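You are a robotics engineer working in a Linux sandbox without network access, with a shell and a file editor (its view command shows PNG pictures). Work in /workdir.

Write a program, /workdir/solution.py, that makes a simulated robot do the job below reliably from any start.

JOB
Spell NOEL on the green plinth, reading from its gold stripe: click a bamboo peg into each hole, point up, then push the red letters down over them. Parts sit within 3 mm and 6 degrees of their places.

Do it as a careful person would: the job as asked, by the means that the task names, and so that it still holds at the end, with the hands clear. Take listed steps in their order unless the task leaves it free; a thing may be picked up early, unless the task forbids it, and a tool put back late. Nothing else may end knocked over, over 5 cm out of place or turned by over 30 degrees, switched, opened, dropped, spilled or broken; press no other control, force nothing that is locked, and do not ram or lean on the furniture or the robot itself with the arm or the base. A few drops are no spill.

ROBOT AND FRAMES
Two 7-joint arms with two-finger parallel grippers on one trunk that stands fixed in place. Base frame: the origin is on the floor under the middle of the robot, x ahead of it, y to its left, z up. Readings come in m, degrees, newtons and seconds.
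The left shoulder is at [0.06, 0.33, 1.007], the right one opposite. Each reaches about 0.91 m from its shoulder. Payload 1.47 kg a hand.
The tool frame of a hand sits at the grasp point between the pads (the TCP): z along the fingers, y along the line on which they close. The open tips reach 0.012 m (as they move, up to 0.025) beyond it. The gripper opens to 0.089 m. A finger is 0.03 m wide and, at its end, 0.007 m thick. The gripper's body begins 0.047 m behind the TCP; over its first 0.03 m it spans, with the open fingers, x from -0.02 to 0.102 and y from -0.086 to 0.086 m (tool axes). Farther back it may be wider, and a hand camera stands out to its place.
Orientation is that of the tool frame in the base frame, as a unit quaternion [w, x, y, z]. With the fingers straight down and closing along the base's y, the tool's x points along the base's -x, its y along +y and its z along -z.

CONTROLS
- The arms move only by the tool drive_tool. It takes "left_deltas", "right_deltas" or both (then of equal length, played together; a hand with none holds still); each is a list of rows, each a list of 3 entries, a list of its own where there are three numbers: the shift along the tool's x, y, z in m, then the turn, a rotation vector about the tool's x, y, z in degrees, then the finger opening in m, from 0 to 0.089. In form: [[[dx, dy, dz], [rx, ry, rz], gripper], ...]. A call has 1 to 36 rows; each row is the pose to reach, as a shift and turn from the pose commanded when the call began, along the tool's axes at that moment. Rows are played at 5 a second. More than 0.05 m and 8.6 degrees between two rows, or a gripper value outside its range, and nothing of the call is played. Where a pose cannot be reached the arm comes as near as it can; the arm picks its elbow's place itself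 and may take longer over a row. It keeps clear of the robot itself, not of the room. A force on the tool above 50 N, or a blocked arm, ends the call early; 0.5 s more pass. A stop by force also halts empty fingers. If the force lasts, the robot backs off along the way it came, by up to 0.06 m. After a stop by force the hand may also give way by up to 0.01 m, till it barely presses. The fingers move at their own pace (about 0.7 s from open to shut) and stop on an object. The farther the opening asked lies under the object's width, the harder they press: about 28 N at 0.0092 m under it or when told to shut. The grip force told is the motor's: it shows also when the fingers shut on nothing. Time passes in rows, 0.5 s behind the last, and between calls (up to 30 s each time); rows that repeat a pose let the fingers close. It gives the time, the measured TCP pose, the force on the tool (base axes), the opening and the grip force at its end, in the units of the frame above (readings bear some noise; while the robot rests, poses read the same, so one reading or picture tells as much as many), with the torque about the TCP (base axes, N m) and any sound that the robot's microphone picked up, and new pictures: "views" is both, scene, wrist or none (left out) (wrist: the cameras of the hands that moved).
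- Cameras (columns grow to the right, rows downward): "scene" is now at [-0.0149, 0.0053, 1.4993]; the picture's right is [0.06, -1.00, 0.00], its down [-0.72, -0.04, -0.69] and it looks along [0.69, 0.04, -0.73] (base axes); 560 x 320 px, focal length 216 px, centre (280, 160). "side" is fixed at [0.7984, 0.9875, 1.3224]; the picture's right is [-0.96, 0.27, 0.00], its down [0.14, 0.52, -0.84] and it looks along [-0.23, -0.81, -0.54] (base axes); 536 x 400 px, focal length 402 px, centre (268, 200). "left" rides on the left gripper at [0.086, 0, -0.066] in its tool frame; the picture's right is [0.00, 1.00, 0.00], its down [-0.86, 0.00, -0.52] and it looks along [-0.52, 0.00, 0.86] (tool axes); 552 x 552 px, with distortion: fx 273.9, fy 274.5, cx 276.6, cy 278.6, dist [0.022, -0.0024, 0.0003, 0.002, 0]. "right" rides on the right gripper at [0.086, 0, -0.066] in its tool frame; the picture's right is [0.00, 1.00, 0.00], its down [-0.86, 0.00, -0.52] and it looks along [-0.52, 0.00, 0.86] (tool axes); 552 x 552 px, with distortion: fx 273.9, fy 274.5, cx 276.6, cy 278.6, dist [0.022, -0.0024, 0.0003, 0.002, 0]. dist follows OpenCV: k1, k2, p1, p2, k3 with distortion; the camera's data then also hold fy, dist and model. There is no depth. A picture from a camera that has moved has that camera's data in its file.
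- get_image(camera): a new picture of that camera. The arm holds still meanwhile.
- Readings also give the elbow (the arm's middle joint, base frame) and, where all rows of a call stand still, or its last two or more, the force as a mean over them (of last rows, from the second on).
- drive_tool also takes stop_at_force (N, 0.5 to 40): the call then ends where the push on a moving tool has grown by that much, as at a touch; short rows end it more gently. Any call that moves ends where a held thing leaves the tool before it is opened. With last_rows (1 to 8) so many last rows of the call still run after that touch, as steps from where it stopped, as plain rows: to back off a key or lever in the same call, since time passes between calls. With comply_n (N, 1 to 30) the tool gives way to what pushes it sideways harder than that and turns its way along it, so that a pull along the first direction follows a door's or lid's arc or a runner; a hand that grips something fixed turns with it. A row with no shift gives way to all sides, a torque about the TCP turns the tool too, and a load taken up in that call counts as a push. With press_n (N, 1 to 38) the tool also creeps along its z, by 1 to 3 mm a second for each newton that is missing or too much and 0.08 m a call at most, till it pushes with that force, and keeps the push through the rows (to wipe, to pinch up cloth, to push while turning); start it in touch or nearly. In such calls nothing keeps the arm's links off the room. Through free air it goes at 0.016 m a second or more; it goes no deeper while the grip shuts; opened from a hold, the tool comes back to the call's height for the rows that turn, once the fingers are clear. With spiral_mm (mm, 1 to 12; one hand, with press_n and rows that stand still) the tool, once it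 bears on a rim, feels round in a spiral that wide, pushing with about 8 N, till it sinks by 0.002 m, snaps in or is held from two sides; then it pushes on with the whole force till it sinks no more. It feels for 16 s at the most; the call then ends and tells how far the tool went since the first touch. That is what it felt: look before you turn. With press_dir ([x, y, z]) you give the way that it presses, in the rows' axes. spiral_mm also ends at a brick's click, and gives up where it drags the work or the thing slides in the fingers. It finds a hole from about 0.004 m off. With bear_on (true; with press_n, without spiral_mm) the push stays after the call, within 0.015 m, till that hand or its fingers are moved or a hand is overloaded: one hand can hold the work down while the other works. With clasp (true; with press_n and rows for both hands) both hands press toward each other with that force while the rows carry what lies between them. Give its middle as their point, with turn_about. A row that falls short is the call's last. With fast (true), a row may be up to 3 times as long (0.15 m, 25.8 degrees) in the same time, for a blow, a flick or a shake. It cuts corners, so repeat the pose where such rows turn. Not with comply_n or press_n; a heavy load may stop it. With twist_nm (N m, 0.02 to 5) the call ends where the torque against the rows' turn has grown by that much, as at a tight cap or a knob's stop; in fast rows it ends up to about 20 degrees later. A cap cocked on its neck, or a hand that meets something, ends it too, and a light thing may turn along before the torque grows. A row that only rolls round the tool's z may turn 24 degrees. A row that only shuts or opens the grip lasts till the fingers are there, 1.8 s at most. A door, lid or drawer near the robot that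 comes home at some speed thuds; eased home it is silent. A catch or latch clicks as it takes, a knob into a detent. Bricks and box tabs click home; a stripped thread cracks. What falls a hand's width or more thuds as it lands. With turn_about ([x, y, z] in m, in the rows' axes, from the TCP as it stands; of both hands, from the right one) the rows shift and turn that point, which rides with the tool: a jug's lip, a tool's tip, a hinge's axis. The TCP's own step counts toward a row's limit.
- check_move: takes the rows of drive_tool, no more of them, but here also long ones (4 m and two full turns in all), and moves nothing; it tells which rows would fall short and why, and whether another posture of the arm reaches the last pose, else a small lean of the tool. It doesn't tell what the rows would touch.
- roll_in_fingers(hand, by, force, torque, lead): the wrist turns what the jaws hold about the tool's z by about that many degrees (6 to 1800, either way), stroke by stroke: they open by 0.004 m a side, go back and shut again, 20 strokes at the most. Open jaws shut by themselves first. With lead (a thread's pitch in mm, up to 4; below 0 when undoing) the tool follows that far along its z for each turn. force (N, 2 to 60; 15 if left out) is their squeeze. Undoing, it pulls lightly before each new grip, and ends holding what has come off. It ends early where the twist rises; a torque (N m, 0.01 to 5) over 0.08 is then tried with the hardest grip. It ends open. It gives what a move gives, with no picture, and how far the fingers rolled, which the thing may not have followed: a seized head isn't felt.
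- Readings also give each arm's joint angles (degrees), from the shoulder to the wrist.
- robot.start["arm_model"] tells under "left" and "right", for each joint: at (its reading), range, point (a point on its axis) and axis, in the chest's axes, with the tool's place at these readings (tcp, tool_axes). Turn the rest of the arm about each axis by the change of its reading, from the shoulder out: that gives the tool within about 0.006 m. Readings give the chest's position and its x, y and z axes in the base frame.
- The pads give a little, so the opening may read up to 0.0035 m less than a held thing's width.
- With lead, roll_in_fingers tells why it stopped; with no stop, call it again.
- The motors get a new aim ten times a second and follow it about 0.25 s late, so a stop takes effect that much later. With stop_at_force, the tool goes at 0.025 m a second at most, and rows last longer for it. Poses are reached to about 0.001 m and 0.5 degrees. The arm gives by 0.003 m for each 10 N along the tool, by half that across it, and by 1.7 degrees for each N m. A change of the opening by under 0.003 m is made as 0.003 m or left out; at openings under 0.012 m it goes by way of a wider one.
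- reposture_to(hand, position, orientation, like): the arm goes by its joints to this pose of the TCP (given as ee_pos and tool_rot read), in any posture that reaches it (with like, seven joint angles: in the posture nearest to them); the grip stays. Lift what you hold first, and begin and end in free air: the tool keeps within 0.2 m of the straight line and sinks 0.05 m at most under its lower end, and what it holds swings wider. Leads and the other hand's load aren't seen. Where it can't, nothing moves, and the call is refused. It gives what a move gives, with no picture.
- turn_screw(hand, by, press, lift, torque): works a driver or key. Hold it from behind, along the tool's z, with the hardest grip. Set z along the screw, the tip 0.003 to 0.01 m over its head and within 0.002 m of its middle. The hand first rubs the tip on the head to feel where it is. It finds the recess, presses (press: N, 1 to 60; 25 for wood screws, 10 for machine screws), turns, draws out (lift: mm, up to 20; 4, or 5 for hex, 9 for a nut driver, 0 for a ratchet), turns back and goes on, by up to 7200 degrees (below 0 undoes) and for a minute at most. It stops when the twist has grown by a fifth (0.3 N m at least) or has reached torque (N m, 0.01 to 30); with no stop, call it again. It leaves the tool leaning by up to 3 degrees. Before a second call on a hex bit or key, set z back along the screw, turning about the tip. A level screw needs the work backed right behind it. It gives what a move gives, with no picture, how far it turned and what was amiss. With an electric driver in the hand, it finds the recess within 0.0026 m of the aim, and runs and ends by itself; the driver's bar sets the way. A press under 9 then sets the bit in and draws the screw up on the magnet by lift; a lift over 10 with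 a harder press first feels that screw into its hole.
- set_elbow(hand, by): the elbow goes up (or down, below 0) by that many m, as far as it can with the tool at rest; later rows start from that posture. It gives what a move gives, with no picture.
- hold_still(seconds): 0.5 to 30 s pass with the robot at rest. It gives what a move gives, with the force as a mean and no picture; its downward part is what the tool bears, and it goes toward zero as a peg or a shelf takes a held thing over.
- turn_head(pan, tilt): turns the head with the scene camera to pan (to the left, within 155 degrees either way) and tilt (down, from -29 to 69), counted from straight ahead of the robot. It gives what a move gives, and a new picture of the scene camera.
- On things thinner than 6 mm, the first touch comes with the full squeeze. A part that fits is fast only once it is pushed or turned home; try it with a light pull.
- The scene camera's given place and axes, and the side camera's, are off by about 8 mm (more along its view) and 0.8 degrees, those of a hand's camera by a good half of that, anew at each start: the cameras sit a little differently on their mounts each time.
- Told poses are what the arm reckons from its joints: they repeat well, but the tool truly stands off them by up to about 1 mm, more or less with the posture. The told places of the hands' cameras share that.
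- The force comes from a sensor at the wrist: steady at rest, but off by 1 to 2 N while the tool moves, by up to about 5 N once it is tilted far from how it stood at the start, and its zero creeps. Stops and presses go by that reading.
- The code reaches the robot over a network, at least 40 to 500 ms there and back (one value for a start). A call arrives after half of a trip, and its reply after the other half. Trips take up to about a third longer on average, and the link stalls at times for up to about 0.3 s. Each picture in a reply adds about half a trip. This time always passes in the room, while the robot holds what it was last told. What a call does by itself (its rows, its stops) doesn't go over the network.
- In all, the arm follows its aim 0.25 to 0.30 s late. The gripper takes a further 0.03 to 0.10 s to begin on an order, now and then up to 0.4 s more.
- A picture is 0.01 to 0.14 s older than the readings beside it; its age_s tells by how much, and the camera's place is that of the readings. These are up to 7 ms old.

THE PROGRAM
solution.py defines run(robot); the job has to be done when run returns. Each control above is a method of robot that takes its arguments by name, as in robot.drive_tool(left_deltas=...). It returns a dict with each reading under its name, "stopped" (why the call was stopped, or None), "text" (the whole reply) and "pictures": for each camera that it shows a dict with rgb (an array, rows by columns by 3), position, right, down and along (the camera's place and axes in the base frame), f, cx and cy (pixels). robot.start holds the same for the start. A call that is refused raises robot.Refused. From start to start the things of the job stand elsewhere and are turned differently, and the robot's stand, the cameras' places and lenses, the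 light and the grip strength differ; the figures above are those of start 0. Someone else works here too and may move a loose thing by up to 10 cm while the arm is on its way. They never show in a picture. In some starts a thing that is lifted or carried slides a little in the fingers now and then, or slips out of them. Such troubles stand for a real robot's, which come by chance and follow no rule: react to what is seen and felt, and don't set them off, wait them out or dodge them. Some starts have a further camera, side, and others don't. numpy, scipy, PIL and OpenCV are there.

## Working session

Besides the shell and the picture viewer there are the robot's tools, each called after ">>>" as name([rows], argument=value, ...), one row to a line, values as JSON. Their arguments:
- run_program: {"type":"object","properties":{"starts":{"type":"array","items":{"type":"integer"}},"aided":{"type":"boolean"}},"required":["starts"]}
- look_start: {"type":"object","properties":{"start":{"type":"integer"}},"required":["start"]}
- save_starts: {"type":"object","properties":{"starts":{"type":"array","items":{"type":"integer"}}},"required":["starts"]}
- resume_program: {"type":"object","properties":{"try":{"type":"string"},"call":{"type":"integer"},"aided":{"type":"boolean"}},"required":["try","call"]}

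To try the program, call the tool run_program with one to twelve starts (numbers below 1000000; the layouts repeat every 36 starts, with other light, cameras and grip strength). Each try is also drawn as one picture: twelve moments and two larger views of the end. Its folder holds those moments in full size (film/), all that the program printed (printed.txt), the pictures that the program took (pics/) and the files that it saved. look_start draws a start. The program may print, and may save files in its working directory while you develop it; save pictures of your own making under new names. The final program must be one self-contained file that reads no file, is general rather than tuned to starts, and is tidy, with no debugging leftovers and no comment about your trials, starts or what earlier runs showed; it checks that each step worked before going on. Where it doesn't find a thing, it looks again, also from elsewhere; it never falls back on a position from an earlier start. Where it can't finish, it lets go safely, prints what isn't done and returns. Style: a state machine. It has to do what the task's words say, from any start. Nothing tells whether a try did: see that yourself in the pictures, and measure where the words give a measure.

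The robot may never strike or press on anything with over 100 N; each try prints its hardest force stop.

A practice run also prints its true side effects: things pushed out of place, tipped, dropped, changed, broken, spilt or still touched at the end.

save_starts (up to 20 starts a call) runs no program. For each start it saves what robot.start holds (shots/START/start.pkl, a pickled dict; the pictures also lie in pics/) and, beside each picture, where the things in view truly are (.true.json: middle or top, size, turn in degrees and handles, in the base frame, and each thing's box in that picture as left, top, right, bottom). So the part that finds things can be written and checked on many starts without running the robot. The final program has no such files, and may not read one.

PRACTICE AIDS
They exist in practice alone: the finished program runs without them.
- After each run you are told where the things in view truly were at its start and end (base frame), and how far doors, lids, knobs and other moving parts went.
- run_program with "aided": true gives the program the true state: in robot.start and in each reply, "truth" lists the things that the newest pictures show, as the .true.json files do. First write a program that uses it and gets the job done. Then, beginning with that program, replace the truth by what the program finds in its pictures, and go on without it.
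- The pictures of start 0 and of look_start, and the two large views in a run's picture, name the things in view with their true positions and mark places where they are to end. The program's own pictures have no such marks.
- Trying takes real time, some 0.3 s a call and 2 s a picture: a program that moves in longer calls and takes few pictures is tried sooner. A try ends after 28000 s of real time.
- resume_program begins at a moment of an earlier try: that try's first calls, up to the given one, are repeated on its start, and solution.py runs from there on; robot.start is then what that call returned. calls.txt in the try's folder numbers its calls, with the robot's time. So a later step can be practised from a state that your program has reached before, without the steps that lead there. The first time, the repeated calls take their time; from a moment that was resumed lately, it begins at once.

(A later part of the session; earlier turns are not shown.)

```bash
cd /workdir && ls src dev backup runs | head -150 && wc -l src/*.py && cat src/j_job.py
```

```text
backup:
26_055751.py
26_063158.py
26_075811.py

dev:
ba.py
base.py
cl.npy
ctx.py
e1.py
e2.py
e3.py
e4.py
e5.py
e6.py
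edit.py
harness.py
lib.py
loc.py
moved.py
o_pegs.py
p.py
presses.py
q.py
r2.py
rect.py
s1.py
show.py
t1.py
t2.py
t20.py
t21.py
t22.py
t23.py
t3.py
t4.py
t5.py
t6.py
t7.py
t8.py
tape.py
view.py
x1.py
x2.py
x3.py

runs:
003_start2
004_start2
005_start2
006_start2
007_start2
008_start2
009_start2
010_start2
011_start2
012_start0
013_start46
013_start49
013_start57
013_start58
013_start61
013_start68
014_start14
014_start2
014_start3
014_start7
015_start7
016_start0
016_start1
016_start10
016_start12
016_start14
016_start2
016_start21
016_start3
016_start31
016_start5
016_start8
016_start9
017_start1
017_start14
018_start1
018_start14
019_start1
019_start12
019_start2
019_start21
019_start3
019_start34

src:
a_geometry.py
b_arm.py
c_view.py
d_plinth.py
e_solids.py
f_things.py
g_room.py
h_plans.py
i_scene.py
j_job.py
   171 src/a_geometry.py
   208 src/b_arm.py
   142 src/c_view.py
   106 src/d_plinth.py
   130 src/e_solids.py
   286 src/f_things.py
   138 src/g_room.py
   264 src/h_plans.py
   239 src/i_scene.py
   593 src/j_job.py
  2277 total
# ---------------------------------------------------------------------------- the job

State = enum.Enum('State', """FIND_PLINTH SURVEY CHOOSE FIND_LETTERS CHECK_ENDS FIND_PEGS APPROACH GRIP CARRY
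                              CHECK_GRIP AIM_PEG ENTER_HOLE PRESS_PEG PUSH_LETTER SET_DOWN LET_GO
                              INSPECT_PEGS INSPECT_SIGN RECOVER PUT_AWAY FINISH DONE""")


class Job:
    """The state machine: each state is the method of its name, and gives the next state."""

    MOST_TROUBLES, MOST_MOVES, MOST_SEARCHES = 25, 60, 12
    FEELING = [(0, 0), (0, 0), (1.2, 0), (-1.2, 0), (0.6, 1), (-0.6, -1), (-0.6, 1), (0.6, -1),    # mm ahead and aside
               (2.4, 0), (-2.4, 0), (1.8, 1), (-1.8, -1), (-1.8, 1), (1.8, -1), (3.6, 0), (-3.6, 0)]

    def __init__(self, robot):
        self.robot, self.readings = robot, dict(robot.start)
        self.arms = [Arm(robot, self.readings, side) for side in ('left', 'right')]
        self.scene = Scene(self.arms)
        self.eyes = Eyes(robot, self.readings, self.scene)
        self.thing = self.move = None           # what is being moved, and how
        self.holding = self.pegs_inspected = False
        self.unsure_ends = set()                # letters that may be the other way up
        self.tries = collections.Counter()

    def run(self):
        state = State.FIND_PLINTH
        while state is not State.DONE:
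            try:
                state = getattr(self, state.name.lower())()
            except (Trouble, self.robot.Refused) as trouble:
                print(f'{state.name}: {trouble}')
                state = State.RECOVER if self.may_try('trouble', self.MOST_TROUBLES) else State.FINISH

    def may_try(self, what, limit):
        self.tries[what] += 1
        return self.tries[what] <= limit

    def may_repeat(self, what, limit):
        """The same, counted anew for each move."""
        return self.may_try((self.tries['move'], what), limit)

    # ------------------------------------------------------------------------ looking

    def find_plinth(self):
        """Find the plinth roughly: in the first pictures, else with the hands aside and the head turned."""
        if not self.may_try(State.FIND_PLINTH, 5):
            return State.FINISH
        pictures = self.robot.start['pictures']
        if self.tries[State.FIND_PLINTH] > 1:
            for arm in self.arms:
                self.eyes.park(arm)
            pan = (0, 25, -25, 0)[self.tries[State.FIND_PLINTH] - 2]
            self.readings.update(self.robot.turn_head(pan=pan, tilt=45))
            views = [View(self.readings['pictures']['scene'], self.arms), *map(self.eyes.picture, self.arms)]
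        else:
            views = [View(pictures['scene'], self.arms), *(View(pictures[a.side], self.arms, a) for a in self.arms)]
        plinth = spot_plinth(views)
        if plinth is None:
            return State.FIND_PLINTH
        self.scene.set_plinth(plinth)
        return State.SURVEY

    def survey(self):
        """Look all over the table with both hands; the holes give the plinth's pose and the cameras' mounts."""
        scene, eyes, sightings = self.scene, self.eyes, []
        eyes.views = []
        for arm in self.arms:
            for aside, *aim in ((0, -45, 45, 0.32, 0), (0, 0, 70, 0.24, -70), (0, 20, 70, 0.24, -170),
                                (0, 50, 45, 0.32, -170), (0.3, 40, 40, 0.32), (0.31, -40, 40, 0.32)):
                view = eyes.look(arm, apply(scene.plinth, [-arm.outward * aside, -0.04, 0]), *aim)
                match = view and match_holes(view, scene.plinth)
                if match:
                    sightings.append((view, *match[:2]))
                    if len(sightings) == 1:
                        scene.set_plinth(match[2])
            if sum(view.carrier is arm for view, _, _ in sightings) < 2:
                print(f'The {arm.side} camera does not find the holes.')
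                return State.FIND_PLINTH
        plinth, residual = calibrate(sightings, scene.plinth, self.arms)
        if residual > 0.4:
            print('The sightings of the holes do not agree.')
            return State.FIND_PLINTH
        for view in eyes.views:
            view.recalibrated()
        scene.set_plinth(plinth)
        scene.clutter = Relief(0.0).plus([find_clutter(eyes.views, plinth)])
        self.spot_standing_pegs(eyes.views)
        return State.CHOOSE

    def spot_standing_pegs(self, views):
        """Add the pegs that the views show in the rack or in the plinth's holes."""
        scene = self.scene
        for peg in [*(Peg(pose(slot + Z * RACK_SHOWING), slot[2]) for slot in apply(scene.plinth, RACK_HOLES)),
                    *(Peg(scene.in_hole(hole, 0.01), scene.top, hole) for hole in scene.open_holes)]:
            if len(scene.pegs) < len(HOLES) and all(apart(peg.frame, other.frame)[0] > 0.01 for other in scene.pegs):
                evidence = scene.evidence(views, peg)
                frame = evidence.refine(peg, peg.frame, UPRIGHT)
                if evidence.fits(peg, frame, 0.35):
                    scene.pegs.append(peg)
                    if peg.hole is not None:
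                        peg.frame = frame

    def look_around(self, target, distance, round_):
        """Three pictures of a place; each round takes them from other sides."""
        arm, self.eyes.views = self.eyes.nearer_arm(target), self.eyes.views[-3:]
        for heading, pitch in ((-60, 40), (0, 70), (60, 40)) if round_ % 2 else ((-100, 55), (0, 35), (100, 55)):
            self.eyes.look(arm, target, heading, pitch, distance)

    def sweep(self, round_):
        """A place to search: the middle of the board first, then farther out on both sides."""
        return apply(self.scene.plinth, [(0, -0.3, 0.3, -0.5, 0.5)[round_ % 5], -0.05, BOARD])

    def find_letters(self):
        """Find the lost letters in the pictures at hand, or take more."""
        scene, middle = self.scene, self.scene.plinth[:3, 3]
        sure, doubtful = {}, {}
        if len(self.eyes.views) >= 3:
            sure, doubtful = find_letters(self.eyes.views, list(scene.lost), scene.things(Shape),
                                          middle + [-0.25, -0.65, TABLE], middle + [0.28, 0.65, 0.14], scene.top)
        for shape, frame in sure.items():
            scene.put(shape, frame)
            self.tries[shape, 'search'] = 0
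            if len(shape.look_alikes) > 1 and not self.settle_ends(shape, self.eyes.views):
                if abs(frame[2, 2]) > 0.9:
                    scene.put(shape, max(frame @ shape.look_alikes, key=lambda turned: turned[2, 2]))
                else:
                    self.unsure_ends.add(shape)
        for shape, last_seen in list(scene.lost.items())[:1]:
            if not self.may_try((shape, 'search'), self.MOST_SEARCHES):
                print(f'The {shape.name} cannot be found.')
                del scene.lost[shape]
                break
            round_ = self.tries[shape, 'search']
            if shape in doubtful and round_ % 3:
                self.look_around(doubtful[shape][:3, 3], 0.24, round_)
            else:
                self.look_around(last_seen if round_ == 1 and last_seen is not None else self.sweep(round_), 0.3, round_)
        return State.CHOOSE

    def settle_ends(self, shape, views):
        """Turn a letter's pose the way round in which its holes are at its foot; False if no end was seen."""
        ways = self.scene.letters[shape] @ shape.look_alikes[:2]
        lead, others = 0.0, self.scene.things(Shape, shape)
        for view, (sign, frame) in itertools.product(views, zip((1, -1), ways)):
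            contrast = hole_contrast(view, shape, frame, others)
            lead += 0 if contrast is None else sign * (contrast - 0.3)
        if abs(lead) > 0.1:
            self.scene.put(shape, ways[int(lead < 0)])
        return abs(lead) > 0.1

    def check_ends(self):
        """Look at the ends of a letter that reads the same both ways up."""
        shape = self.unsure_ends.pop()
        if shape not in self.scene.letters:
            return State.CHOOSE
        ways = self.scene.letters[shape] @ shape.look_alikes[:2]
        arm, views = self.eyes.nearer_arm(ways[0, :3, 3]), []
        ways = sorted(ways, key=lambda frame: -frame[:3, 2] @ unit(frame[:3, 3] - arm.model.shoulder))
        for (turn, distance), frame in itertools.product(((0, 0.17), (25, 0.14), (-25, 0.2)), ways):
            end = apply(frame, -Z * LETTER_SIZE[2] / 2)
            pitch = max(slant_of(frame[:3, 2]) - 90, 30)
            if self.eyes.go_to_view(arm, end, heading_of(frame[:3, 2]) + turn, pitch, distance):
                views.append(self.eyes.picture(arm))
                if not self.measure(shape, views[-1:], AT_REST) or self.settle_ends(shape, views):
                    break
        return State.CHOOSE

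    def measure(self, thing, views, hold):
        """Bring a thing's pose up to date; if the views show that it has gone, it is lost."""
        evidence = self.scene.evidence(views, thing)
        frame = evidence.refine(thing, self.scene.frame_of(thing), hold)
        misfit = evidence.misfit(thing, frame)
        if misfit is not None and misfit > thing.tolerance:
            print(f'The {thing.name} is not where it was.')
            self.scene.lose(thing)
            self.eyes.views = list(views)
            return False
        if misfit is not None:
            self.scene.put(thing, frame)
        return True

    def letters_stay(self, views):
        """Whether all letters that the views show are still about where they were."""
        for shape, frame in self.scene.things(Shape, self.thing):
            misfit = self.scene.evidence(views, shape).misfit(shape, frame)
            if misfit is not None and misfit > 0.4:
                print(f'The {shape.name} has been moved.')
                self.scene.lose(shape)
                self.eyes.views = list(views)
        return not self.scene.lost

    def find_pegs(self):
        """Find the lost pegs in the pictures at hand, or take more: near ones where something shows."""
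        scene, views, leads = self.scene, self.eyes.views[-6:], []
        if len(views) >= 3:
            self.spot_standing_pegs(views)
            found, leads = find_pegs(views, scene.pegs, scene.plinth)
            scene.pegs += found[:len(HOLES) - len(scene.pegs)]
        if len(scene.pegs) == len(HOLES):
            self.tries[State.FIND_PEGS] = 0
        elif self.may_try(State.FIND_PEGS, self.MOST_SEARCHES):
            round_ = self.tries[State.FIND_PEGS]
            lead = next((lead for lead in leads if self.may_repeat(tuple(lead.round(2)), 2)), None)
            if lead is not None:
                self.look_around(lead, 0.15, round_)
            elif round_ == 1 and scene.peg_last_seen is not None:
                self.look_around(scene.peg_last_seen * [1, 1, 0] + Z * scene.top, 0.22, round_)
            else:
                self.look_around(self.sweep(round_), 0.26, round_)
        return State.CHOOSE

    def inspect_pegs(self):
        """See from two sides that each peg stands in its hole, and all the way down."""
        scene = self.scene
        views = [view for arm in self.arms
                 if (view := self.eyes.look(arm, apply(scene.plinth, [-0.07 * arm.outward, 0, 0.01]), -5, 30, 0.25))]
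        covered = [hole for shape in scene.seated for hole in shape.holes]
        self.pegs_inspected = True
        for peg in [peg for peg in scene.pegs if peg.hole not in covered]:
            if self.measure(peg, views, UPRIGHT) and peg.showing > PEG_LENGTH - HOLE_DEPTH + 2.5 * MM:
                print(f'The peg in hole {peg.hole + 1} stands proud.')
                peg.home = not self.may_try(('proud', peg.hole), 2)
        self.letters_stay(views)
        return State.CHOOSE

    def is_seated(self, shape):
        step = min(inverse(np.array(self.scene.seats(shape))) @ self.scene.letters[shape],
                   key=lambda step: np.linalg.norm(turn_of(step)))
        return (np.abs(step[:3, 3]) < [0.006, 0.006, 0.0035]).all() and np.linalg.norm(turn_of(step)) < 6

    def inspect_sign(self):
        """See from two sides that each letter sits in its place."""
        scene, target = self.scene, apply(self.scene.plinth, Z * 0.05)
        views = [view for arm in self.arms if (view := self.eyes.look(arm, target, -10, 25, 0.3))]
        seated = set(scene.seated)
        for shape in seated:
            if self.measure(shape, views, ANYHOW) and not self.is_seated(shape):
                print(f'The {shape.name} does not sit right.')
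                scene.seated.remove(shape)
        return State.FINISH if scene.seated == seated else State.CHOOSE

    # ------------------------------------------------------------------------ deciding

    def choose(self):
        """What is unknown comes first, then the pegs, then the letters."""
        scene = self.scene
        self.thing = self.move = None
        if scene.lost:
            return State.FIND_LETTERS
        if self.unsure_ends:
            return State.CHECK_ENDS
        if len(scene.pegs) < len(HOLES) and self.tries[State.FIND_PEGS] <= self.MOST_SEARCHES:
            return State.FIND_PEGS
        if not all(peg.home for peg in scene.pegs):
            plans = itertools.chain(self.peg_plans(), self.clearing_plans())
        elif scene.open_holes:
            return State.FINISH
        elif not self.pegs_inspected:
            return State.INSPECT_PEGS
        elif scene.seated != set(scene.letters):
            plans = self.letter_plans()
        else:
            return State.INSPECT_SIGN
        self.thing, self.move = next((plan for plan in plans if plan[1]), (None, None))
        return State.APPROACH if self.move and self.may_try('move', self.MOST_MOVES) else State.FINISH
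< truncated lines 381-423 >
...      wanted = [hole for hole in scene.open_holes if hole == self.move.target.hole]
            move = scene.plan_peg(thing, wanted, held)[1] or scene.plan_peg(thing, scene.open_holes, held)[1]
        else:
            move = self.pegs_inspected and scene.plan_letter(thing, True, held)[1] or scene.plan_aside(thing, held)[1]
        if not move:
            print(f'There is no way on with the {thing.name} as it sits in the fingers.')
            return State.PUT_AWAY
        self.move = move
        self.eyes.post_observer(move)
        return State.CARRY

    # ------------------------------------------------------------------------ moving things

    def blame(self, tool):
        self.scene.blamed.append((self.move.arm, tool))

    def approach(self):
        """Bring the open hand before the thing, and see that the thing is still there."""
        scene, move, arm, thing = self.scene, self.move, self.move.arm, self.thing
        self.eyes.post_observer(move)
        arm.open_to(move.grasp.opening)
        try:
            travel(arm, move.ready, scene.relief(), move.trail[0])
        except Trouble:
            self.blame(move.pick)
            raise
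        views = [self.eyes.picture(arm)]
        if not self.letters_stay(views):
            return State.CHOOSE
        before = scene.frame_of(thing)
        hold = AT_REST if isinstance(thing, Shape) or thing.rim is None else FAST
        if not self.measure(thing, views, hold):
            return State.CHOOSE
        distance, angle = apart(before, scene.frame_of(thing))
        if distance > 6 * MM or angle > 6:
            return State.CHOOSE
        move.source = replace(move.source, frame=scene.frame_of(thing) @ inverse(before) @ move.source.frame)
        if not arm.can_follow(move.path):
            self.blame(move.drop)
            return State.CHOOSE
        return State.GRIP

    def grip(self):
        """Reach around the thing and shut the fingers."""
        move, arm = self.move, self.move.arm
        self.eyes.views = []
        try:
            if isinstance(self.thing, Peg) and not self.thing.standing:
                arm.move(glide_through([arm.commanded, move.ready, raised(move.pick, 3 * MM)], 0.01), stop_at_force=6)
                arm.touch_down(raised(move.pick, -2 * MM), 2)
            else:
                arm.move(glide_through([arm.commanded, move.ready, move.pick], 0.01), stop_at_force=6)
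            arm.open_to(0.0)
            if not self.has_hold():
                raise Trouble(f'the fingers shut to {arm.width / MM:.0f} mm')
        except Trouble:
            self.blame(move.pick)
            arm.open_to(move.grasp.opening)
            arm.move_to(backed(arm.commanded, move.grasp.run_up))
            self.scene.lose(self.thing)
            raise
        self.holding = True
        if isinstance(self.thing, Peg) and self.thing.hole is not None:
            return State.PRESS_PEG
        return State.CARRY

    def has_hold(self):
        grasp = self.move.grasp
        return 0.6 * grasp.width < self.move.arm.width < grasp.span + 2 * MM

    def carry(self):
        """Take the thing to where it is checked before it is put in its place."""
        move = self.move
        if isinstance(self.thing, Peg):
            self.thing.rim = None
        move.arm.move([*glide_through(move.way_out, 0.01), *move.carry])
        return State.CHECK_GRIP

    def measure_slip(self, views):
        """How the held thing has slid and turned between the pads, as a pose in the tool's frame."""
        arm, grasp, thing = self.move.arm, self.move.grasp, self.thing
        evidence, tool = self.scene.evidence(views, thing), arm.tool
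        held = np.diag([1, min(arm.width / grasp.span, 1), 1, 1]) @ inverse(grasp.tool)
        hold = stiffness((0.02, MM, 0.02), (0.7, 25, 0.7), tool[:3, :3])
        frame = evidence.refine(thing, tool @ held, hold)
        if not evidence.fits(thing, frame, thing.tolerance / 2):
            pivot = pose(Z * (finger_reach(arm.width) - 0.012))
            slips = [pivot @ pose(np.array([x, 0, z]) * MM, rot(Y, angle)) @ inverse(pivot)
                     for angle in (0, -20, 20, -45, 45, -80, 80) for x, z in ((0, 0), (0, 18), (18, 0), (-18, 0))]
            frame = evidence.best(thing, [frame, *(tool @ slips @ held)], hold)
        if not evidence.fits(thing, frame, thing.tolerance):
            print(f'The {thing.name} in the hand is not seen well.')
            return np.eye(4)
        slip = inverse(tool) @ frame @ inverse(held)
        return pose(slip[:3, 3] * [1, 0, 1], rot(Y, turn_of(slip)[1]))

    def present_grasp(self):
        """The grasp as it is now: the planned one, unless a letter has slid enough to matter."""
        arm, grasp, thing = self.move.arm, self.move.grasp, self.thing
        if not self.has_hold():
            raise Trouble(f'the {thing.name} has left the fingers')
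        if isinstance(thing, Peg):
            return grasp
        tool = grasp.tool @ inverse(self.measure_slip([self.eyes.picture(each) for each in self.arms]))
        self.eyes.views = []
        moved = np.linalg.norm(apply(inverse(tool), thing.foot) - apply(inverse(grasp.tool), thing.foot))
        if moved < 6 * MM and apart(tool, grasp.tool)[1] < 5:
            return grasp
        print(f'The {thing.name} has moved by {moved / MM:.0f} mm in the fingers.')
        return replace(grasp, tool=tool)

    def check_grip(self):
        """See how the thing sits in the fingers, and plan anew if it has slid."""
        move, grasp = self.move, self.present_grasp()
        if (grasp is not move.grasp or not move.arm.is_at(move.way_in[0], 6 * MM)) and self.may_repeat('replan', 5):
            return self.replan_in_hand(grasp)
        if move.target.hole is not None:
            return State.AIM_PEG
        return State.PUSH_LETTER if move.target.home else State.SET_DOWN

    def aim_peg(self):
        """See the peg's foot and its hole in one picture, and correct the grasp by what is amiss.

        Along the line of sight the picture tells nothing; there the foot's height does, once it has been felt.
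        """
        move, arm, peg = self.move, self.move.arm, self.thing
        view, frame = self.eyes.picture(arm), arm.tool @ inverse(move.grasp.tool)
        self.eyes.views = []
        foot, hole = apply(frame, peg.foot), apply(self.scene.plinth, HOLES[move.target.hole])
        sight = unit(foot - view.camera[:3, 3])
        if slant_of(-sight) < 32:
            return State.ENTER_HOLE
        (seen_foot, as_foot), (_, as_point) = (locate_end(view, foot, frame[:3, 2], end, 0.012) for end in (FOOT, POINT))
        seen_hole, as_hole = locate_hole(view, hole)
        if max(as_foot, as_point) < 0.85:
            print('The peg has slid far in the fingers.')
            return State.PUT_AWAY
        if not peg.ends_sure and as_point > as_foot + 0.01:
            print('The peg is held point down.')
            turned = pose(peg.foot, rot(Y, 180)) @ move.grasp.tool
            return self.replan_in_hand(replace(move.grasp, tool=turned, seats=False))
        amiss = seen_foot - foot - (seen_hole - hole) * (as_hole > 0.8)
        across = np.eye(3) - np.outer(sight, sight)
        spread = np.diag([9, 9, 0.25] if self.tries[self.tries['move'], 'enter'] else [1, 1, 1])
        shift = spread @ across @ np.linalg.solve(across @ spread @ across + 0.1 * np.eye(3), across @ amiss)
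        swing = np.cross(shift, Z) @ arm.tool[:3, 1]
        swing = math.degrees((swing - np.clip(swing, -1.5 * MM, 1.5 * MM)) / 0.027)
        frame = pose(foot + shift, rot(arm.tool[:3, 1], swing)) @ pose(-foot) @ frame
        move.grasp = replace(move.grasp, tool=inverse(frame) @ arm.tool)
        if abs(swing) > 4 and self.may_repeat('replan', 5):
            print(f'The peg has turned by {abs(swing):.0f} degrees in the fingers.')
            return self.replan_in_hand(move.grasp)
        return State.ENTER_HOLE

    def enter_hole(self):
        """Lower the peg gently; where it meets the plinth's top, aim again and try a little aside."""
        move, arm, peg, scene = self.move, self.move.arm, self.thing, self.scene
        misses = self.tries[self.tries['move'], 'enter']
        ahead, aside = self.FEELING[misses]
        sideways = arm.commanded[:3, 1]
        allowed = PEG_LENGTH + scene.top - move.target.frame[2, 3]
        rim = pose((ahead * np.cross(sideways, Z) + aside * sideways) * MM + allowed * Z) @ move.drop
        arm.move_to(raised(rim, 3 * MM), step=0.005)
        lag = (arm.commanded - arm.tool)[:3, 3] * [1, 1, 0]
        arm.touch_down(pose(lag - Z * min(allowed, 0.011)) @ rim, 3)
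        depth = rim[2, 3] - arm.tool[2, 3]
        if depth > 3.5 * MM:
            peg.hole, peg.rim, peg.frame = move.target.hole, scene.top, scene.in_hole(move.target.hole, depth)
            return State.PRESS_PEG if move.target.home and depth > 8 * MM else State.LET_GO
        if depth < 0 or not misses:
            move.grasp = replace(move.grasp, tool=raised(move.grasp.tool, -depth))
        arm.move_to(move.way_in[0], step=0.005)
        if self.may_repeat('enter', len(self.FEELING) - 1):
            return State.AIM_PEG
        print('The peg does not go into its hole.')
        return State.PUT_AWAY

    def press_peg(self):
        """Press a peg that stands in its hole until it clicks; if it slides in the fingers, it is gripped anew."""
        arm, peg = self.move.arm, self.thing
        reply = arm.drive([arm.commanded] * 16, press_n=20, spiral_mm=4, press_dir=(-arm.commanded[2, :3]).tolist())
        peg.clicked |= 'snap' in str(reply.get('heard'))
        peg.home = peg.clicked or not self.may_try(('press', peg.hole), 4)
        depth = self.scene.top - apply(arm.tool @ inverse(self.move.grasp.tool), peg.foot)[2]
        peg.frame = self.scene.in_hole(peg.hole, HOLE_DEPTH if peg.home else min(depth, 0.014))
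        self.pegs_inspected = False
        return State.LET_GO

    def push_letter(self):
        """Push the letter down over its pegs, until it meets the plinth; a mere jolt doesn't end the push."""
        move, arm, shape = self.move, self.move.arm, self.thing
        if len(move.way_in) > 2:
            arm.move(glide_through(move.way_in[:-1], 0.02))
        for _ in range(4):
            arm.drive(glide(arm.commanded, raised(move.drop, -3 * MM), step=0.004), touching=True, stop_at_force=12)
            short = arm.tool[2, 3] - move.drop[2, 3]
            if short < 4 * MM or arm.read('contact_force')[2] > 18:
                break
        if short > 0.011:
            print(f'The {shape.name} does not go down over its pegs.')
            self.blame(move.drop)
            arm.move(glide_through([arm.commanded, *move.way_in[-2::-1]], 0.01))
            if not self.may_try((shape, 'push'), 1):
                self.tries[shape, 'push'], self.pegs_inspected = 0, False
                self.unsure_ends.update([shape] * (len(shape.look_alikes) > 1))
            return self.replan_in_hand(self.present_grasp())
        self.scene.put(shape, min(self.scene.seats(shape), key=lambda seat: apart(seat, move.target.frame)[1]))
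        return State.LET_GO

    def set_down(self):
        """Lower the thing until it rests on the board."""
        move = self.move
        move.arm.drive(glide(move.arm.commanded, raised(move.drop, -MM), step=0.004), touching=True, stop_at_force=4)
        self.scene.put(self.thing, move.target.frame)
        return State.LET_GO

    def let_go(self):
        """Open, draw back, and see how the thing has come to rest."""
        move, arm, thing = self.move, self.move.arm, self.thing
        arm.open_to(move.grasp.opening)
        self.holding = False
        arm.move_to(backed(arm.commanded, move.grasp.run_up), step=0.015)
        if isinstance(thing, Shape):
            views = [self.eyes.picture(each) for each in self.arms]
            if self.measure(thing, views, ANYHOW if move.target.home else AT_REST) and self.is_seated(thing):
                self.scene.seated.add(thing)
            self.letters_stay(views)
        elif thing.hole is None:
            self.measure(thing, [self.eyes.picture(arm)], AT_REST)
        return State.CHOOSE

    # ------------------------------------------------------------------------ when things go wrong

    def recover(self):
        """Go on with what is still in the hand; what has left it has to be found again."""
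        if not self.holding:
            return State.CHOOSE
        if self.has_hold() and self.may_repeat('recover', 3):
            return self.replan_in_hand(self.present_grasp())
        return State.PUT_AWAY

    def put_away(self):
        """Take what is in the hand to a free part of the board, and let go of it there."""
        scene, arm, grasp = self.scene, self.move.arm, self.move.grasp
        if self.has_hold() and self.may_repeat('put away', 1):
            body = np.vstack([hand_points(round(arm.width, 3)), apply(inverse(grasp.tool), self.thing.sparse)])
            relief = scene.relief(self.thing)
            for spot in scene.free_spots(self.thing):
                goal = pose(spot - Z * (body @ arm.commanded[2, :3]).min() + Z * 0.02, arm.commanded[:3, :3])
                path = next(routes(arm, arm.commanded, goal, body, relief), None)
                if path is not None and len(arm.model.follow(arm.posture, [*path, raised(goal, -0.03)])):
                    arm.move(path)
                    break
        self.empty_hand()
        return State.CHOOSE

    def empty_hand(self):
        """Lower what is in the hand until it touches something, and let go there."""
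        if self.holding:
            arm, grasp = self.move.arm, self.move.grasp
            self.holding = False
            self.scene.put(self.thing, arm.tool @ inverse(grasp.tool))
            self.scene.lose(self.thing)
            self.eyes.views = []
            if self.has_hold():
                floor = raised(arm.commanded, self.scene.top + TABLE - arm.commanded[2, 3])
                arm.drive(glide(arm.commanded, floor, step=0.005), touching=True, stop_at_force=3)
                arm.open_to(grasp.opening)
                arm.move_to(backed(arm.commanded, grasp.run_up))

    def finish(self):
        """Take the hands clear, and tell what isn't done."""
        for step in (self.empty_hand, *(functools.partial(self.eyes.park, arm) for arm in self.arms)):
            try:
                step()
            except (Trouble, self.robot.Refused) as trouble:
                print(f'FINISH: {trouble}')
        filled = [peg.hole for peg in self.scene.pegs if peg.clicked]
        undone = [f'no peg is clicked into hole {hole + 1}' for hole in range(len(HOLES)) if hole not in filled]
        undone += [f'the {shape.name} is not on its pegs' for shape in LETTERS if shape not in self.scene.seated]
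        print('Not done: ' + '; '.join(undone) + '.' if undone else 'NOEL stands on its pegs.')
        return State.DONE


def run(robot):
    Job(robot).run()
```

```bash
cd /workdir && sed -n 250,305p src/j_job.py; cat src/a_geometry.py src/b_arm.py
```

```text
        if self.unsure_ends:
            return State.CHECK_ENDS
        if len(scene.pegs) < len(HOLES) and self.tries[State.FIND_PEGS] <= self.MOST_SEARCHES:
            return State.FIND_PEGS
        if not all(peg.home for peg in scene.pegs):
            plans = itertools.chain(self.peg_plans(), self.clearing_plans())
        elif scene.open_holes:
            return State.FINISH
        elif not self.pegs_inspected:
            return State.INSPECT_PEGS
        elif scene.seated != set(scene.letters):
            plans = self.letter_plans()
        else:
            return State.INSPECT_SIGN
        self.thing, self.move = next((plan for plan in plans if plan[1]), (None, None))
        return State.APPROACH if self.move and self.may_try('move', self.MOST_MOVES) else State.FINISH

    def peg_plans(self):
        """Loose pegs go to the open holes in the same order along the plinth, or else to any of them."""
        scene = self.scene
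        for peg in scene.pegs:
            if peg.hole is not None and not peg.home:
                yield peg, scene.plan_peg(peg, [peg.hole])[1]
        loose = sorted((peg for peg in scene.pegs if peg.hole is None), key=lambda peg: scene.local(peg.frame[:3, 3])[0])
        for peg, hole in zip(loose, scene.open_holes):
            yield peg, scene.plan_peg(peg, [hole])[1]
        for peg in loose:
            yield peg, scene.plan_peg(peg, scene.open_holes)[1]

    def clearing_plans(self):
        """Letters that are in the way of the pegs go aside, the nearest first."""
        scene = self.scene
        wanted = [peg.frame[:3, 3] for peg in scene.pegs if not peg.home]
        wanted += [scene.in_hole(hole)[:3, 3] for hole in scene.open_holes]
        gaps = {shape: np.linalg.norm(frame[:3, 3] - wanted, axis=1).min()
                for shape, frame in scene.letters.items() if shape not in scene.seated}
        for shape in sorted(gaps, key=gaps.get):
            if gaps[shape] < 0.2 and self.may_try((shape, 'aside'), 3):
                yield shape, scene.plan_aside(shape)[1]

    def letter_plans(self):
        """The letter that is easiest to seat comes first."""
        scene = self.scene
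        for shape in set(scene.letters) - scene.seated:
            if self.is_seated(shape):
                scene.seated.add(shape)
        loose = [shape for shape in LETTERS if shape in scene.letters and shape not in scene.seated]
        for staging in (False, True):
            plans = [(*scene.plan_letter(shape, staging), shape) for shape in loose]
            for cost, move, shape in sorted(plans, key=lambda plan: plan[0]):
                if staging or cost < 2 * Planner.REGRASP:
                    yield shape, move

    def replan_in_hand(self, grasp):
        """Go on with the thing as it now sits in the fingers."""
        scene, thing, held = self.scene, self.thing, (self.move.arm, grasp)
"""Spell NOEL on the green plinth: click the pegs into its holes, then push the letters over them.

Lengths are in metres, angles in degrees, and poses are 4 x 4 matrices in the base frame.
The frames of the plinth and of a letter have x to the reader's right, y away from the
reader and z up.  The job itself is the state machine `Job` at the end of the file.
"""
import collections
import enum
import functools
import itertools
import math
from dataclasses import dataclass, replace

import cv2
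import numpy as np
from scipy import ndimage
from scipy.optimize import least_squares
from scipy.spatial.transform import Rotation

MM = 0.001
X, Y, Z = np.eye(3)
DOWN = np.diag([-1.0, 1.0, -1.0])      # fingers down, hand camera on the robot's side


class Trouble(Exception):
    """A step did not work out; the job looks again and goes on."""


# ---------------------------------------------------------------------------- geometry

def rot(axis, degrees):
    return Rotation.from_rotvec(np.asarray(axis, float) * math.radians(degrees)).as_matrix()


def pose(position=(0, 0, 0), rotation=np.eye(3)):
    """One pose, or a stack of them if the arguments are stacks."""
    position, rotation = np.asarray(position, float), np.asarray(rotation, float)
    result = np.zeros(np.broadcast_shapes(position.shape[:-1], rotation.shape[:-2]) + (4, 4))
    result[..., :3, :3], result[..., :3, 3], result[..., 3, 3] = rotation, position, 1
    return result


def inverse(frame):
    return np.linalg.inv(frame)


def apply(frame, points):
    """Points given in a frame (or in each of a stack of frames), as seen from outside it."""
    points = np.asarray(points)
    moved = np.atleast_2d(points) @ np.swapaxes(frame[..., :3, :3], -1, -2) + frame[..., None, :3, 3]
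    return moved[..., 0, :] if points.ndim == 1 else moved


def raised(frame, height):
    return pose(Z * height) @ frame


def nudge(six):
    """The pose of a shift and a rotation vector in radians."""
    return pose(six[:3], Rotation.from_rotvec(six[3:]).as_matrix())


def turn_of(frame):
    return Rotation.from_matrix(frame[..., :3, :3]).as_rotvec(degrees=True)


def apart(first, second):
    """Distance and angle between two poses."""
    step = inverse(first) @ second
    return np.linalg.norm(step[..., :3, 3], axis=-1), np.linalg.norm(turn_of(step), axis=-1)


def unit(vector):
    return vector / (np.linalg.norm(vector, axis=-1, keepdims=True) + 1e-12)


def heading_of(vector):
    return np.degrees(np.arctan2(vector[..., 1], vector[..., 0]))


def slant_of(vector):
    """Angle between a unit vector and straight up."""
    return np.degrees(np.arccos(np.clip(vector[..., 2], -1, 1)))


def wrapped(degrees):
    return (degrees + 180) % 360 - 180


def pointing(heading, tilt):
    """Tool orientation with the fingers tilted from straight down toward a heading."""
    return rot(Z, heading) @ rot(Y, -tilt) @ DOWN


def swing_and_twist(frame):
    """A tool orientation as a twist about the vertical, followed by a swing away from it."""
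    fingers = frame[:3, 2]
    swing = unit(np.cross(-Z, fingers)) * math.radians(slant_of(-fingers))
    rest = Rotation.from_rotvec(-swing).as_matrix() @ frame[:3, :3] @ DOWN
    return swing, heading_of(rest[:, 0])


def glide(start, end, long_way=False, step=0.03):
    """Tool poses along a straight line, without the start, close enough to be played as rows."""
    (swing0, twist0), (swing1, twist1) = swing_and_twist(start), swing_and_twist(end)
    twist = wrapped(twist1 - twist0)
    if long_way:
        twist -= math.copysign(360, twist)
    shift = end[:3, 3] - start[:3, 3]
    angle = math.hypot(twist, math.degrees(np.linalg.norm(swing1 - swing0)))
    count = max(1, math.ceil(np.linalg.norm(shift) / step), math.ceil(angle / 7))
    part = np.arange(1, count + 1)[:, None] / count
    turns = (Rotation.from_rotvec(swing0 + part * (swing1 - swing0))
             * Rotation.from_rotvec(Z * np.radians(twist0 + part * twist)))
    return pose(start[:3, 3] + part * shift, turns.as_matrix() @ DOWN)


def backed(tool, distance):
    """A tool pose drawn back along its fingers."""
    return tool @ pose(-Z * distance)


def block(xs, ys, zs):
    """The corners of a box with limits in millimetres, as a 2 x 2 x 2 x 3 array."""
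    return np.array(list(itertools.product(xs, ys, zs)), float).reshape(2, 2, 2, 3) * MM


def skin(corners, spacing):
    """Points all over the faces of a block."""
    lengths = [np.linalg.norm(np.diff(corners, axis=k), axis=-1).max() for k in range(3)]
    parts = [np.linspace(0, 1, math.ceil(length / spacing) + 1) for length in lengths]
    points = np.einsum('ai,bj,ck,ijkd->abcd', *[np.c_[1 - p, p] for p in parts], corners)
    outer = np.ones(points.shape[:3], bool)
    outer[1:-1, 1:-1, 1:-1] = False
    return points[outer]


# ---------------------------------------------------------------------------- the hand

WIDE_OPEN = 0.089
CAMERA_PLACE = np.array([0.086, 0.0, -0.066])
CAMERA_AIM = 17                        # from the fingers' direction to the free part of the picture
HAND_BODY = [block((-22, 32), (-55, 55), (-110, -48)), block((-38, 38), (-55, 55), (-165, -110)),
             block((-57, -22), (-19, 19), (-122, -82)), block((72, 114), (-16, 16), (-102, -60)),
             block((32, 80), (-14, 14), (-128, -88)), block((-42, 42), (-42, 42), (-290, -165))]


def finger_reach(opening):
    """How far the finger tips lie beyond the TCP."""
    return np.interp(opening / MM, [0, 8, 20, 40, 70, 89], [24.2, 24.9, 25.1, 24.1, 18.6, 11.8]) * MM


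def finger_blocks(opening):
    inner, tip = opening / MM / 2, finger_reach(opening) / MM
    bend_y = np.interp(opening / MM, [8, 30, 70, 89], [57, 67, 82, 88])
    bend_z = np.interp(opening / MM, [8, 30, 70, 89], [-44, -50, -65, -75])
    link = block((-7, 7), (inner, bend_y), (bend_z - 14, bend_z + 6))
    link[:, 0, 1, 1:] = np.array([inner + 18, tip - 44]) * MM
    link[:, 0, 0, 1] = 0.02
    finger = [block((-15, 15), (inner, inner + 7), (tip - 42, tip)),
              block((-8, 8), (inner + 7, inner + 14), (tip - 44, tip - 11)),
              block((-13, 13), (inner, inner + 18), (tip - 56, tip - 43)), link]
    return finger + [part * [1, -1, 1] for part in finger]


@functools.lru_cache(None)
def hand_points(opening):
    return np.vstack([skin(part, 0.007) for part in finger_blocks(opening)]
                     + [skin(part, 0.014) for part in HAND_BODY])


# ---------------------------------------------------------------------------- the arms

class Kinematics:
    """The arm model, for many postures (rows of seven angles in radians) at once."""

    ARM_LENGTH, WRIST_OFFSET, HAND_LENGTH = 0.649, 0.076, 0.247

    def __init__(self, model, chest):
        self.at = np.radians(model['at'])
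        self.limits = np.radians(np.array(model['range']) + [7, -7]).T
        self.points = np.array(model['point']) + chest
        self.axes = unit(np.array(model['axis']))
        self.tool = pose(np.array(model['tcp']) + chest,
                         Rotation.from_matrix(np.array(model['tool_axes']).T).as_matrix())
        self.cross = np.array([np.cross(np.eye(3), axis) for axis in self.axes])
        self.shoulder = self.points[0]

    def forward(self, postures):
        """The tool's pose, and a point on each joint's axis with that axis."""
        angles = (postures - self.at)[..., None, None]
        turns = np.eye(3) + np.sin(angles) * self.cross + (1 - np.cos(angles)) * (self.cross @ self.cross)
        rotation, shift, points, axes = np.tile(np.eye(3), (len(postures), 1, 1)), 0, [], []
        for joint in range(7):
            points.append(rotation @ self.points[joint] + shift)
            axes.append(rotation @ self.axes[joint])
            rotation = rotation @ turns[:, joint]
            shift = points[-1] - rotation @ self.points[joint]
        return pose(shift, rotation) @ self.tool, np.stack(points, 1), np.stack(axes, 1)

    def solve(self, goal, postures, rounds):
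        """Postures moved toward the goal, and how far each of them stays off it."""
        for round_ in range(rounds + 1):
            tool, points, axes = self.forward(postures)
            error = np.hstack([goal[:3, 3] - tool[:, :3, 3],
                               0.3 * np.radians(turn_of(goal @ inverse(tool)))])
            miss = np.linalg.norm(error, axis=1)
            if round_ == rounds or miss.max() < 0.3 * MM:
                return postures, miss
            slope = np.concatenate([np.cross(axes, tool[:, None, :3, 3] - points), 0.3 * axes], 2)
            normal = np.swapaxes(slope, 1, 2) @ slope + 2e-4 * np.eye(6)
            step = (slope @ np.linalg.solve(normal, error[..., None]))[..., 0]
            step *= np.minimum(1, 0.4 / (np.abs(step).max(1, keepdims=True) + 1e-9))
            postures = np.clip(postures + step, *self.limits)

    def strain(self, postures):
        """How far postures are from an easy one with the elbow up."""
        elbow_drop = 0.3 + self.shoulder[2] - self.forward(postures)[1][:, 3, 2]
        return (4 * elbow_drop + 20 * np.maximum(0, elbow_drop - 0.22) + 0.15 * (postures[:, [0, 2, 4]] ** 2).sum(1)
                + 2 * np.maximum(0, 0.3 - postures[:, 5]) + 2 * np.maximum(0, np.abs(postures[:, 6]) - 2.7))

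    def postures_for(self, goal):
        """Up to six postures with the elbow up that reach the goal, the easiest first."""
        facing = math.radians(heading_of(goal[:3, 3] - self.shoulder)) * self.axes[0, 2]
        seeds = [[facing + 0.6 * lean, 0.5, -lean, 1.4, wrist, 1.1, roll]
                 for lean in (-0.7, 0, 0.7) for wrist in (-1, 0, 1) for roll in (-2.3, 0, 2.3)]
        postures, miss = self.solve(goal, np.array(seeds), 25)
        strain, kept = self.strain(postures), []
        for index in np.argsort(strain):
            if miss[index] < MM and strain[index] < 3 and len(kept) < 6 \
                    and all(np.abs(postures[index] - other).max() > 0.3 for other in kept):
                kept.append(postures[index])
        return np.reshape(kept, (-1, 7))

    def follow(self, postures, path):
        """The postures along a path, from each of those that can follow it without a jump."""
        trails = np.array(postures)[:, None]
        rolls = self.roll(np.concatenate([self.forward(trails[:1, 0])[0], path]))
        if np.abs(np.diff(rolls)).max(initial=0) > 180:
            return trails[:0]
        for goal in path:
            if len(trails):
                moved, miss = self.solve(goal, trails[:, -1], 5)
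                good = (miss < 2 * MM) & (np.abs(moved - trails[:, -1]).max(1) < 0.6)
                trails = np.concatenate([trails, moved[:, None]], 1)[good]
        return trails

    def links(self, posture):
        """Shoulder, elbow, wrist, the back of the hand and the TCP."""
        tool, joints, _ = self.forward(posture.reshape(1, 7))
        return np.vstack([joints[0, [0, 3, 4]], apply(tool[0], [[0, 0, -self.HAND_LENGTH], [0, 0, 0]])])

    def shoulder_from_wrist(self, tools):
        """Where the shoulder lies from the back of the hand, along the tool's axes."""
        return np.einsum('...i,...ij->...j', self.shoulder - tools[..., :3, 3], tools[..., :3, :3]) \
            + Z * self.HAND_LENGTH

    def spare_reach(self, tools):
        """By how much the arm could be shorter and still reach these poses."""
        x, y, z = np.moveaxis(self.shoulder_from_wrist(tools), -1, 0)
        return self.ARM_LENGTH - np.hypot(z, np.hypot(x, y) - self.WRIST_OFFSET)

    def roll(self, tools):
        """About the angle of the last joint; its stops lie where the camera faces the shoulder."""
        return heading_of(-self.shoulder_from_wrist(tools))

    def effort(self, tools):
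        """A rough cost of holding these poses; infinite for those out of reach."""
        spare, tilt = self.spare_reach(tools), slant_of(-tools[..., :3, 2])
        bend = slant_of(-unit(self.shoulder_from_wrist(tools)))
        cost = ((tilt / 60) ** 2 + 1.5 * np.clip(1 - spare / 0.04, 0, 1) ** 2
                + np.clip((np.abs(self.roll(tools)) - 150) / 20, 0, 2) + np.clip((50 - bend) / 20, 0, 2))
        return np.where((spare > 0.004) & (tilt < 77), cost, np.inf)

    def within_reach(self, tool, spare=0.02):
        """The pose, drawn level toward the shoulder as far as is needed to reach it."""
        inward = unit((self.shoulder - tool[:3, 3]) * [1, 1, 0])
        tools = pose(np.arange(0, 0.3, 0.005)[:, None] * inward) @ tool
        return tools[np.argmax(self.spare_reach(tools) >= spare)]


class Arm:
    """One arm: its readings, its commanded pose and the calls that move it."""

    def __init__(self, robot, readings, side):
        self.robot, self.readings, self.side = robot, readings, side
        self.outward = 1 if side == 'left' else -1
        self.model = Kinematics(readings['arm_model'][side], np.array(readings['chest position']))
        self.commanded, self.opening = self.tool, WIDE_OPEN
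        self.mount_error = np.eye(4)
        self.board_yellow = 0.32

    def read(self, name):
        return self.readings[f'{self.side}_{name}']

    @property
    def tool(self):
        w, x, y, z = self.read('tool_rot')
        return pose(self.read('ee_pos'), Rotation.from_quat([x, y, z, w]).as_matrix())

    @property
    def posture(self):
        return np.radians([self.read('joint angles')])

    @property
    def width(self):
        return self.read('grip_width')

    @property
    def links(self):
        return self.model.links(self.posture)

    def rows(self, path):
        steps = inverse(self.commanded) @ path
        return [[shift.tolist(), turn.tolist(), float(self.opening)]
                for shift, turn in zip(steps[:, :3, 3], turn_of(steps))]

    def drive(self, path, touching=False, **options):
        """Play a path of tool poses; the reply of the last call tells whether it was stopped."""
        for first in range(0, len(path), 36):
            part = np.asarray(path[first:first + 36])
            reply = self.robot.drive_tool(**{f'{self.side}_deltas': self.rows(part)}, **options)
            self.readings.update(reply)
            self.commanded = part[-1]
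            if reply['stopped'] or 'press_n' in options:
                self.commanded = self.tool
                return reply
        distance, angle = apart(self.commanded, self.tool)
        if not touching and (distance > 2 * MM or angle > 1.5):
            self.readings.update(self.robot.hold_still(seconds=0.5))
            distance, angle = apart(self.commanded, self.tool)
            if distance > 2 * MM or angle > 1.5:
                self.commanded = self.tool
        return reply

    def move(self, path, **options):
        """Play a path through free air, and make sure that the tool has come to its end."""
        reply = self.drive([*path, path[-1]], **options)
        if not reply['stopped'] and not self.is_at(path[-1], 1.5 * MM):
            reply = self.drive(glide(self.commanded, path[-1]))
        if reply['stopped'] or not self.is_at(path[-1], 6 * MM):
            raise Trouble(f"the {self.side} hand did not get there ({reply['stopped'] or 'out of reach'})")

    def can_follow(self, path):
        """Ask the robot whether the hand would get along a path."""
        picked = np.unique(np.linspace(0, len(path) - 1, 36).round().astype(int))
        reply = self.robot.check_move(**{f'{self.side}_deltas': self.rows(np.asarray(path)[picked])})
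        return f'{self.side} hand would fall short' not in reply

    def move_to(self, goal, step=0.03, **options):
        self.move(glide(self.commanded, goal, step=step), **options)

    def touch_down(self, goal, force):
        """Go slowly straight down to a goal, or until the push has grown by a force."""
        above = raised(goal, self.commanded[2, 3] - goal[2, 3])
        return self.drive([*glide(above, goal, step=1.2 * MM), goal], touching=True, stop_at_force=force)

    def is_at(self, goal, tolerance):
        distance, angle = apart(goal, self.tool)
        return distance < tolerance and angle < tolerance / MM

    def open_to(self, opening):
        if opening != self.opening:
            self.opening = opening
            self.drive([self.commanded] * 2, touching=True)

    def reposture(self, goal, posture):
        """Go by the joints; False if the robot finds no way."""
        x, y, z, w = Rotation.from_matrix(goal[:3, :3]).as_quat()
        try:
            reply = self.robot.reposture_to(hand=self.side, position=goal[:3, 3].tolist(),
                                            orientation=[w, x, y, z], like=np.degrees(posture).tolist())
        except self.robot.Refused:
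            return False
        self.readings.update(reply)
        self.commanded = goal if self.is_at(goal, 2 * MM) and not reply['stopped'] else self.tool
        return self.is_at(goal, 0.01)
```

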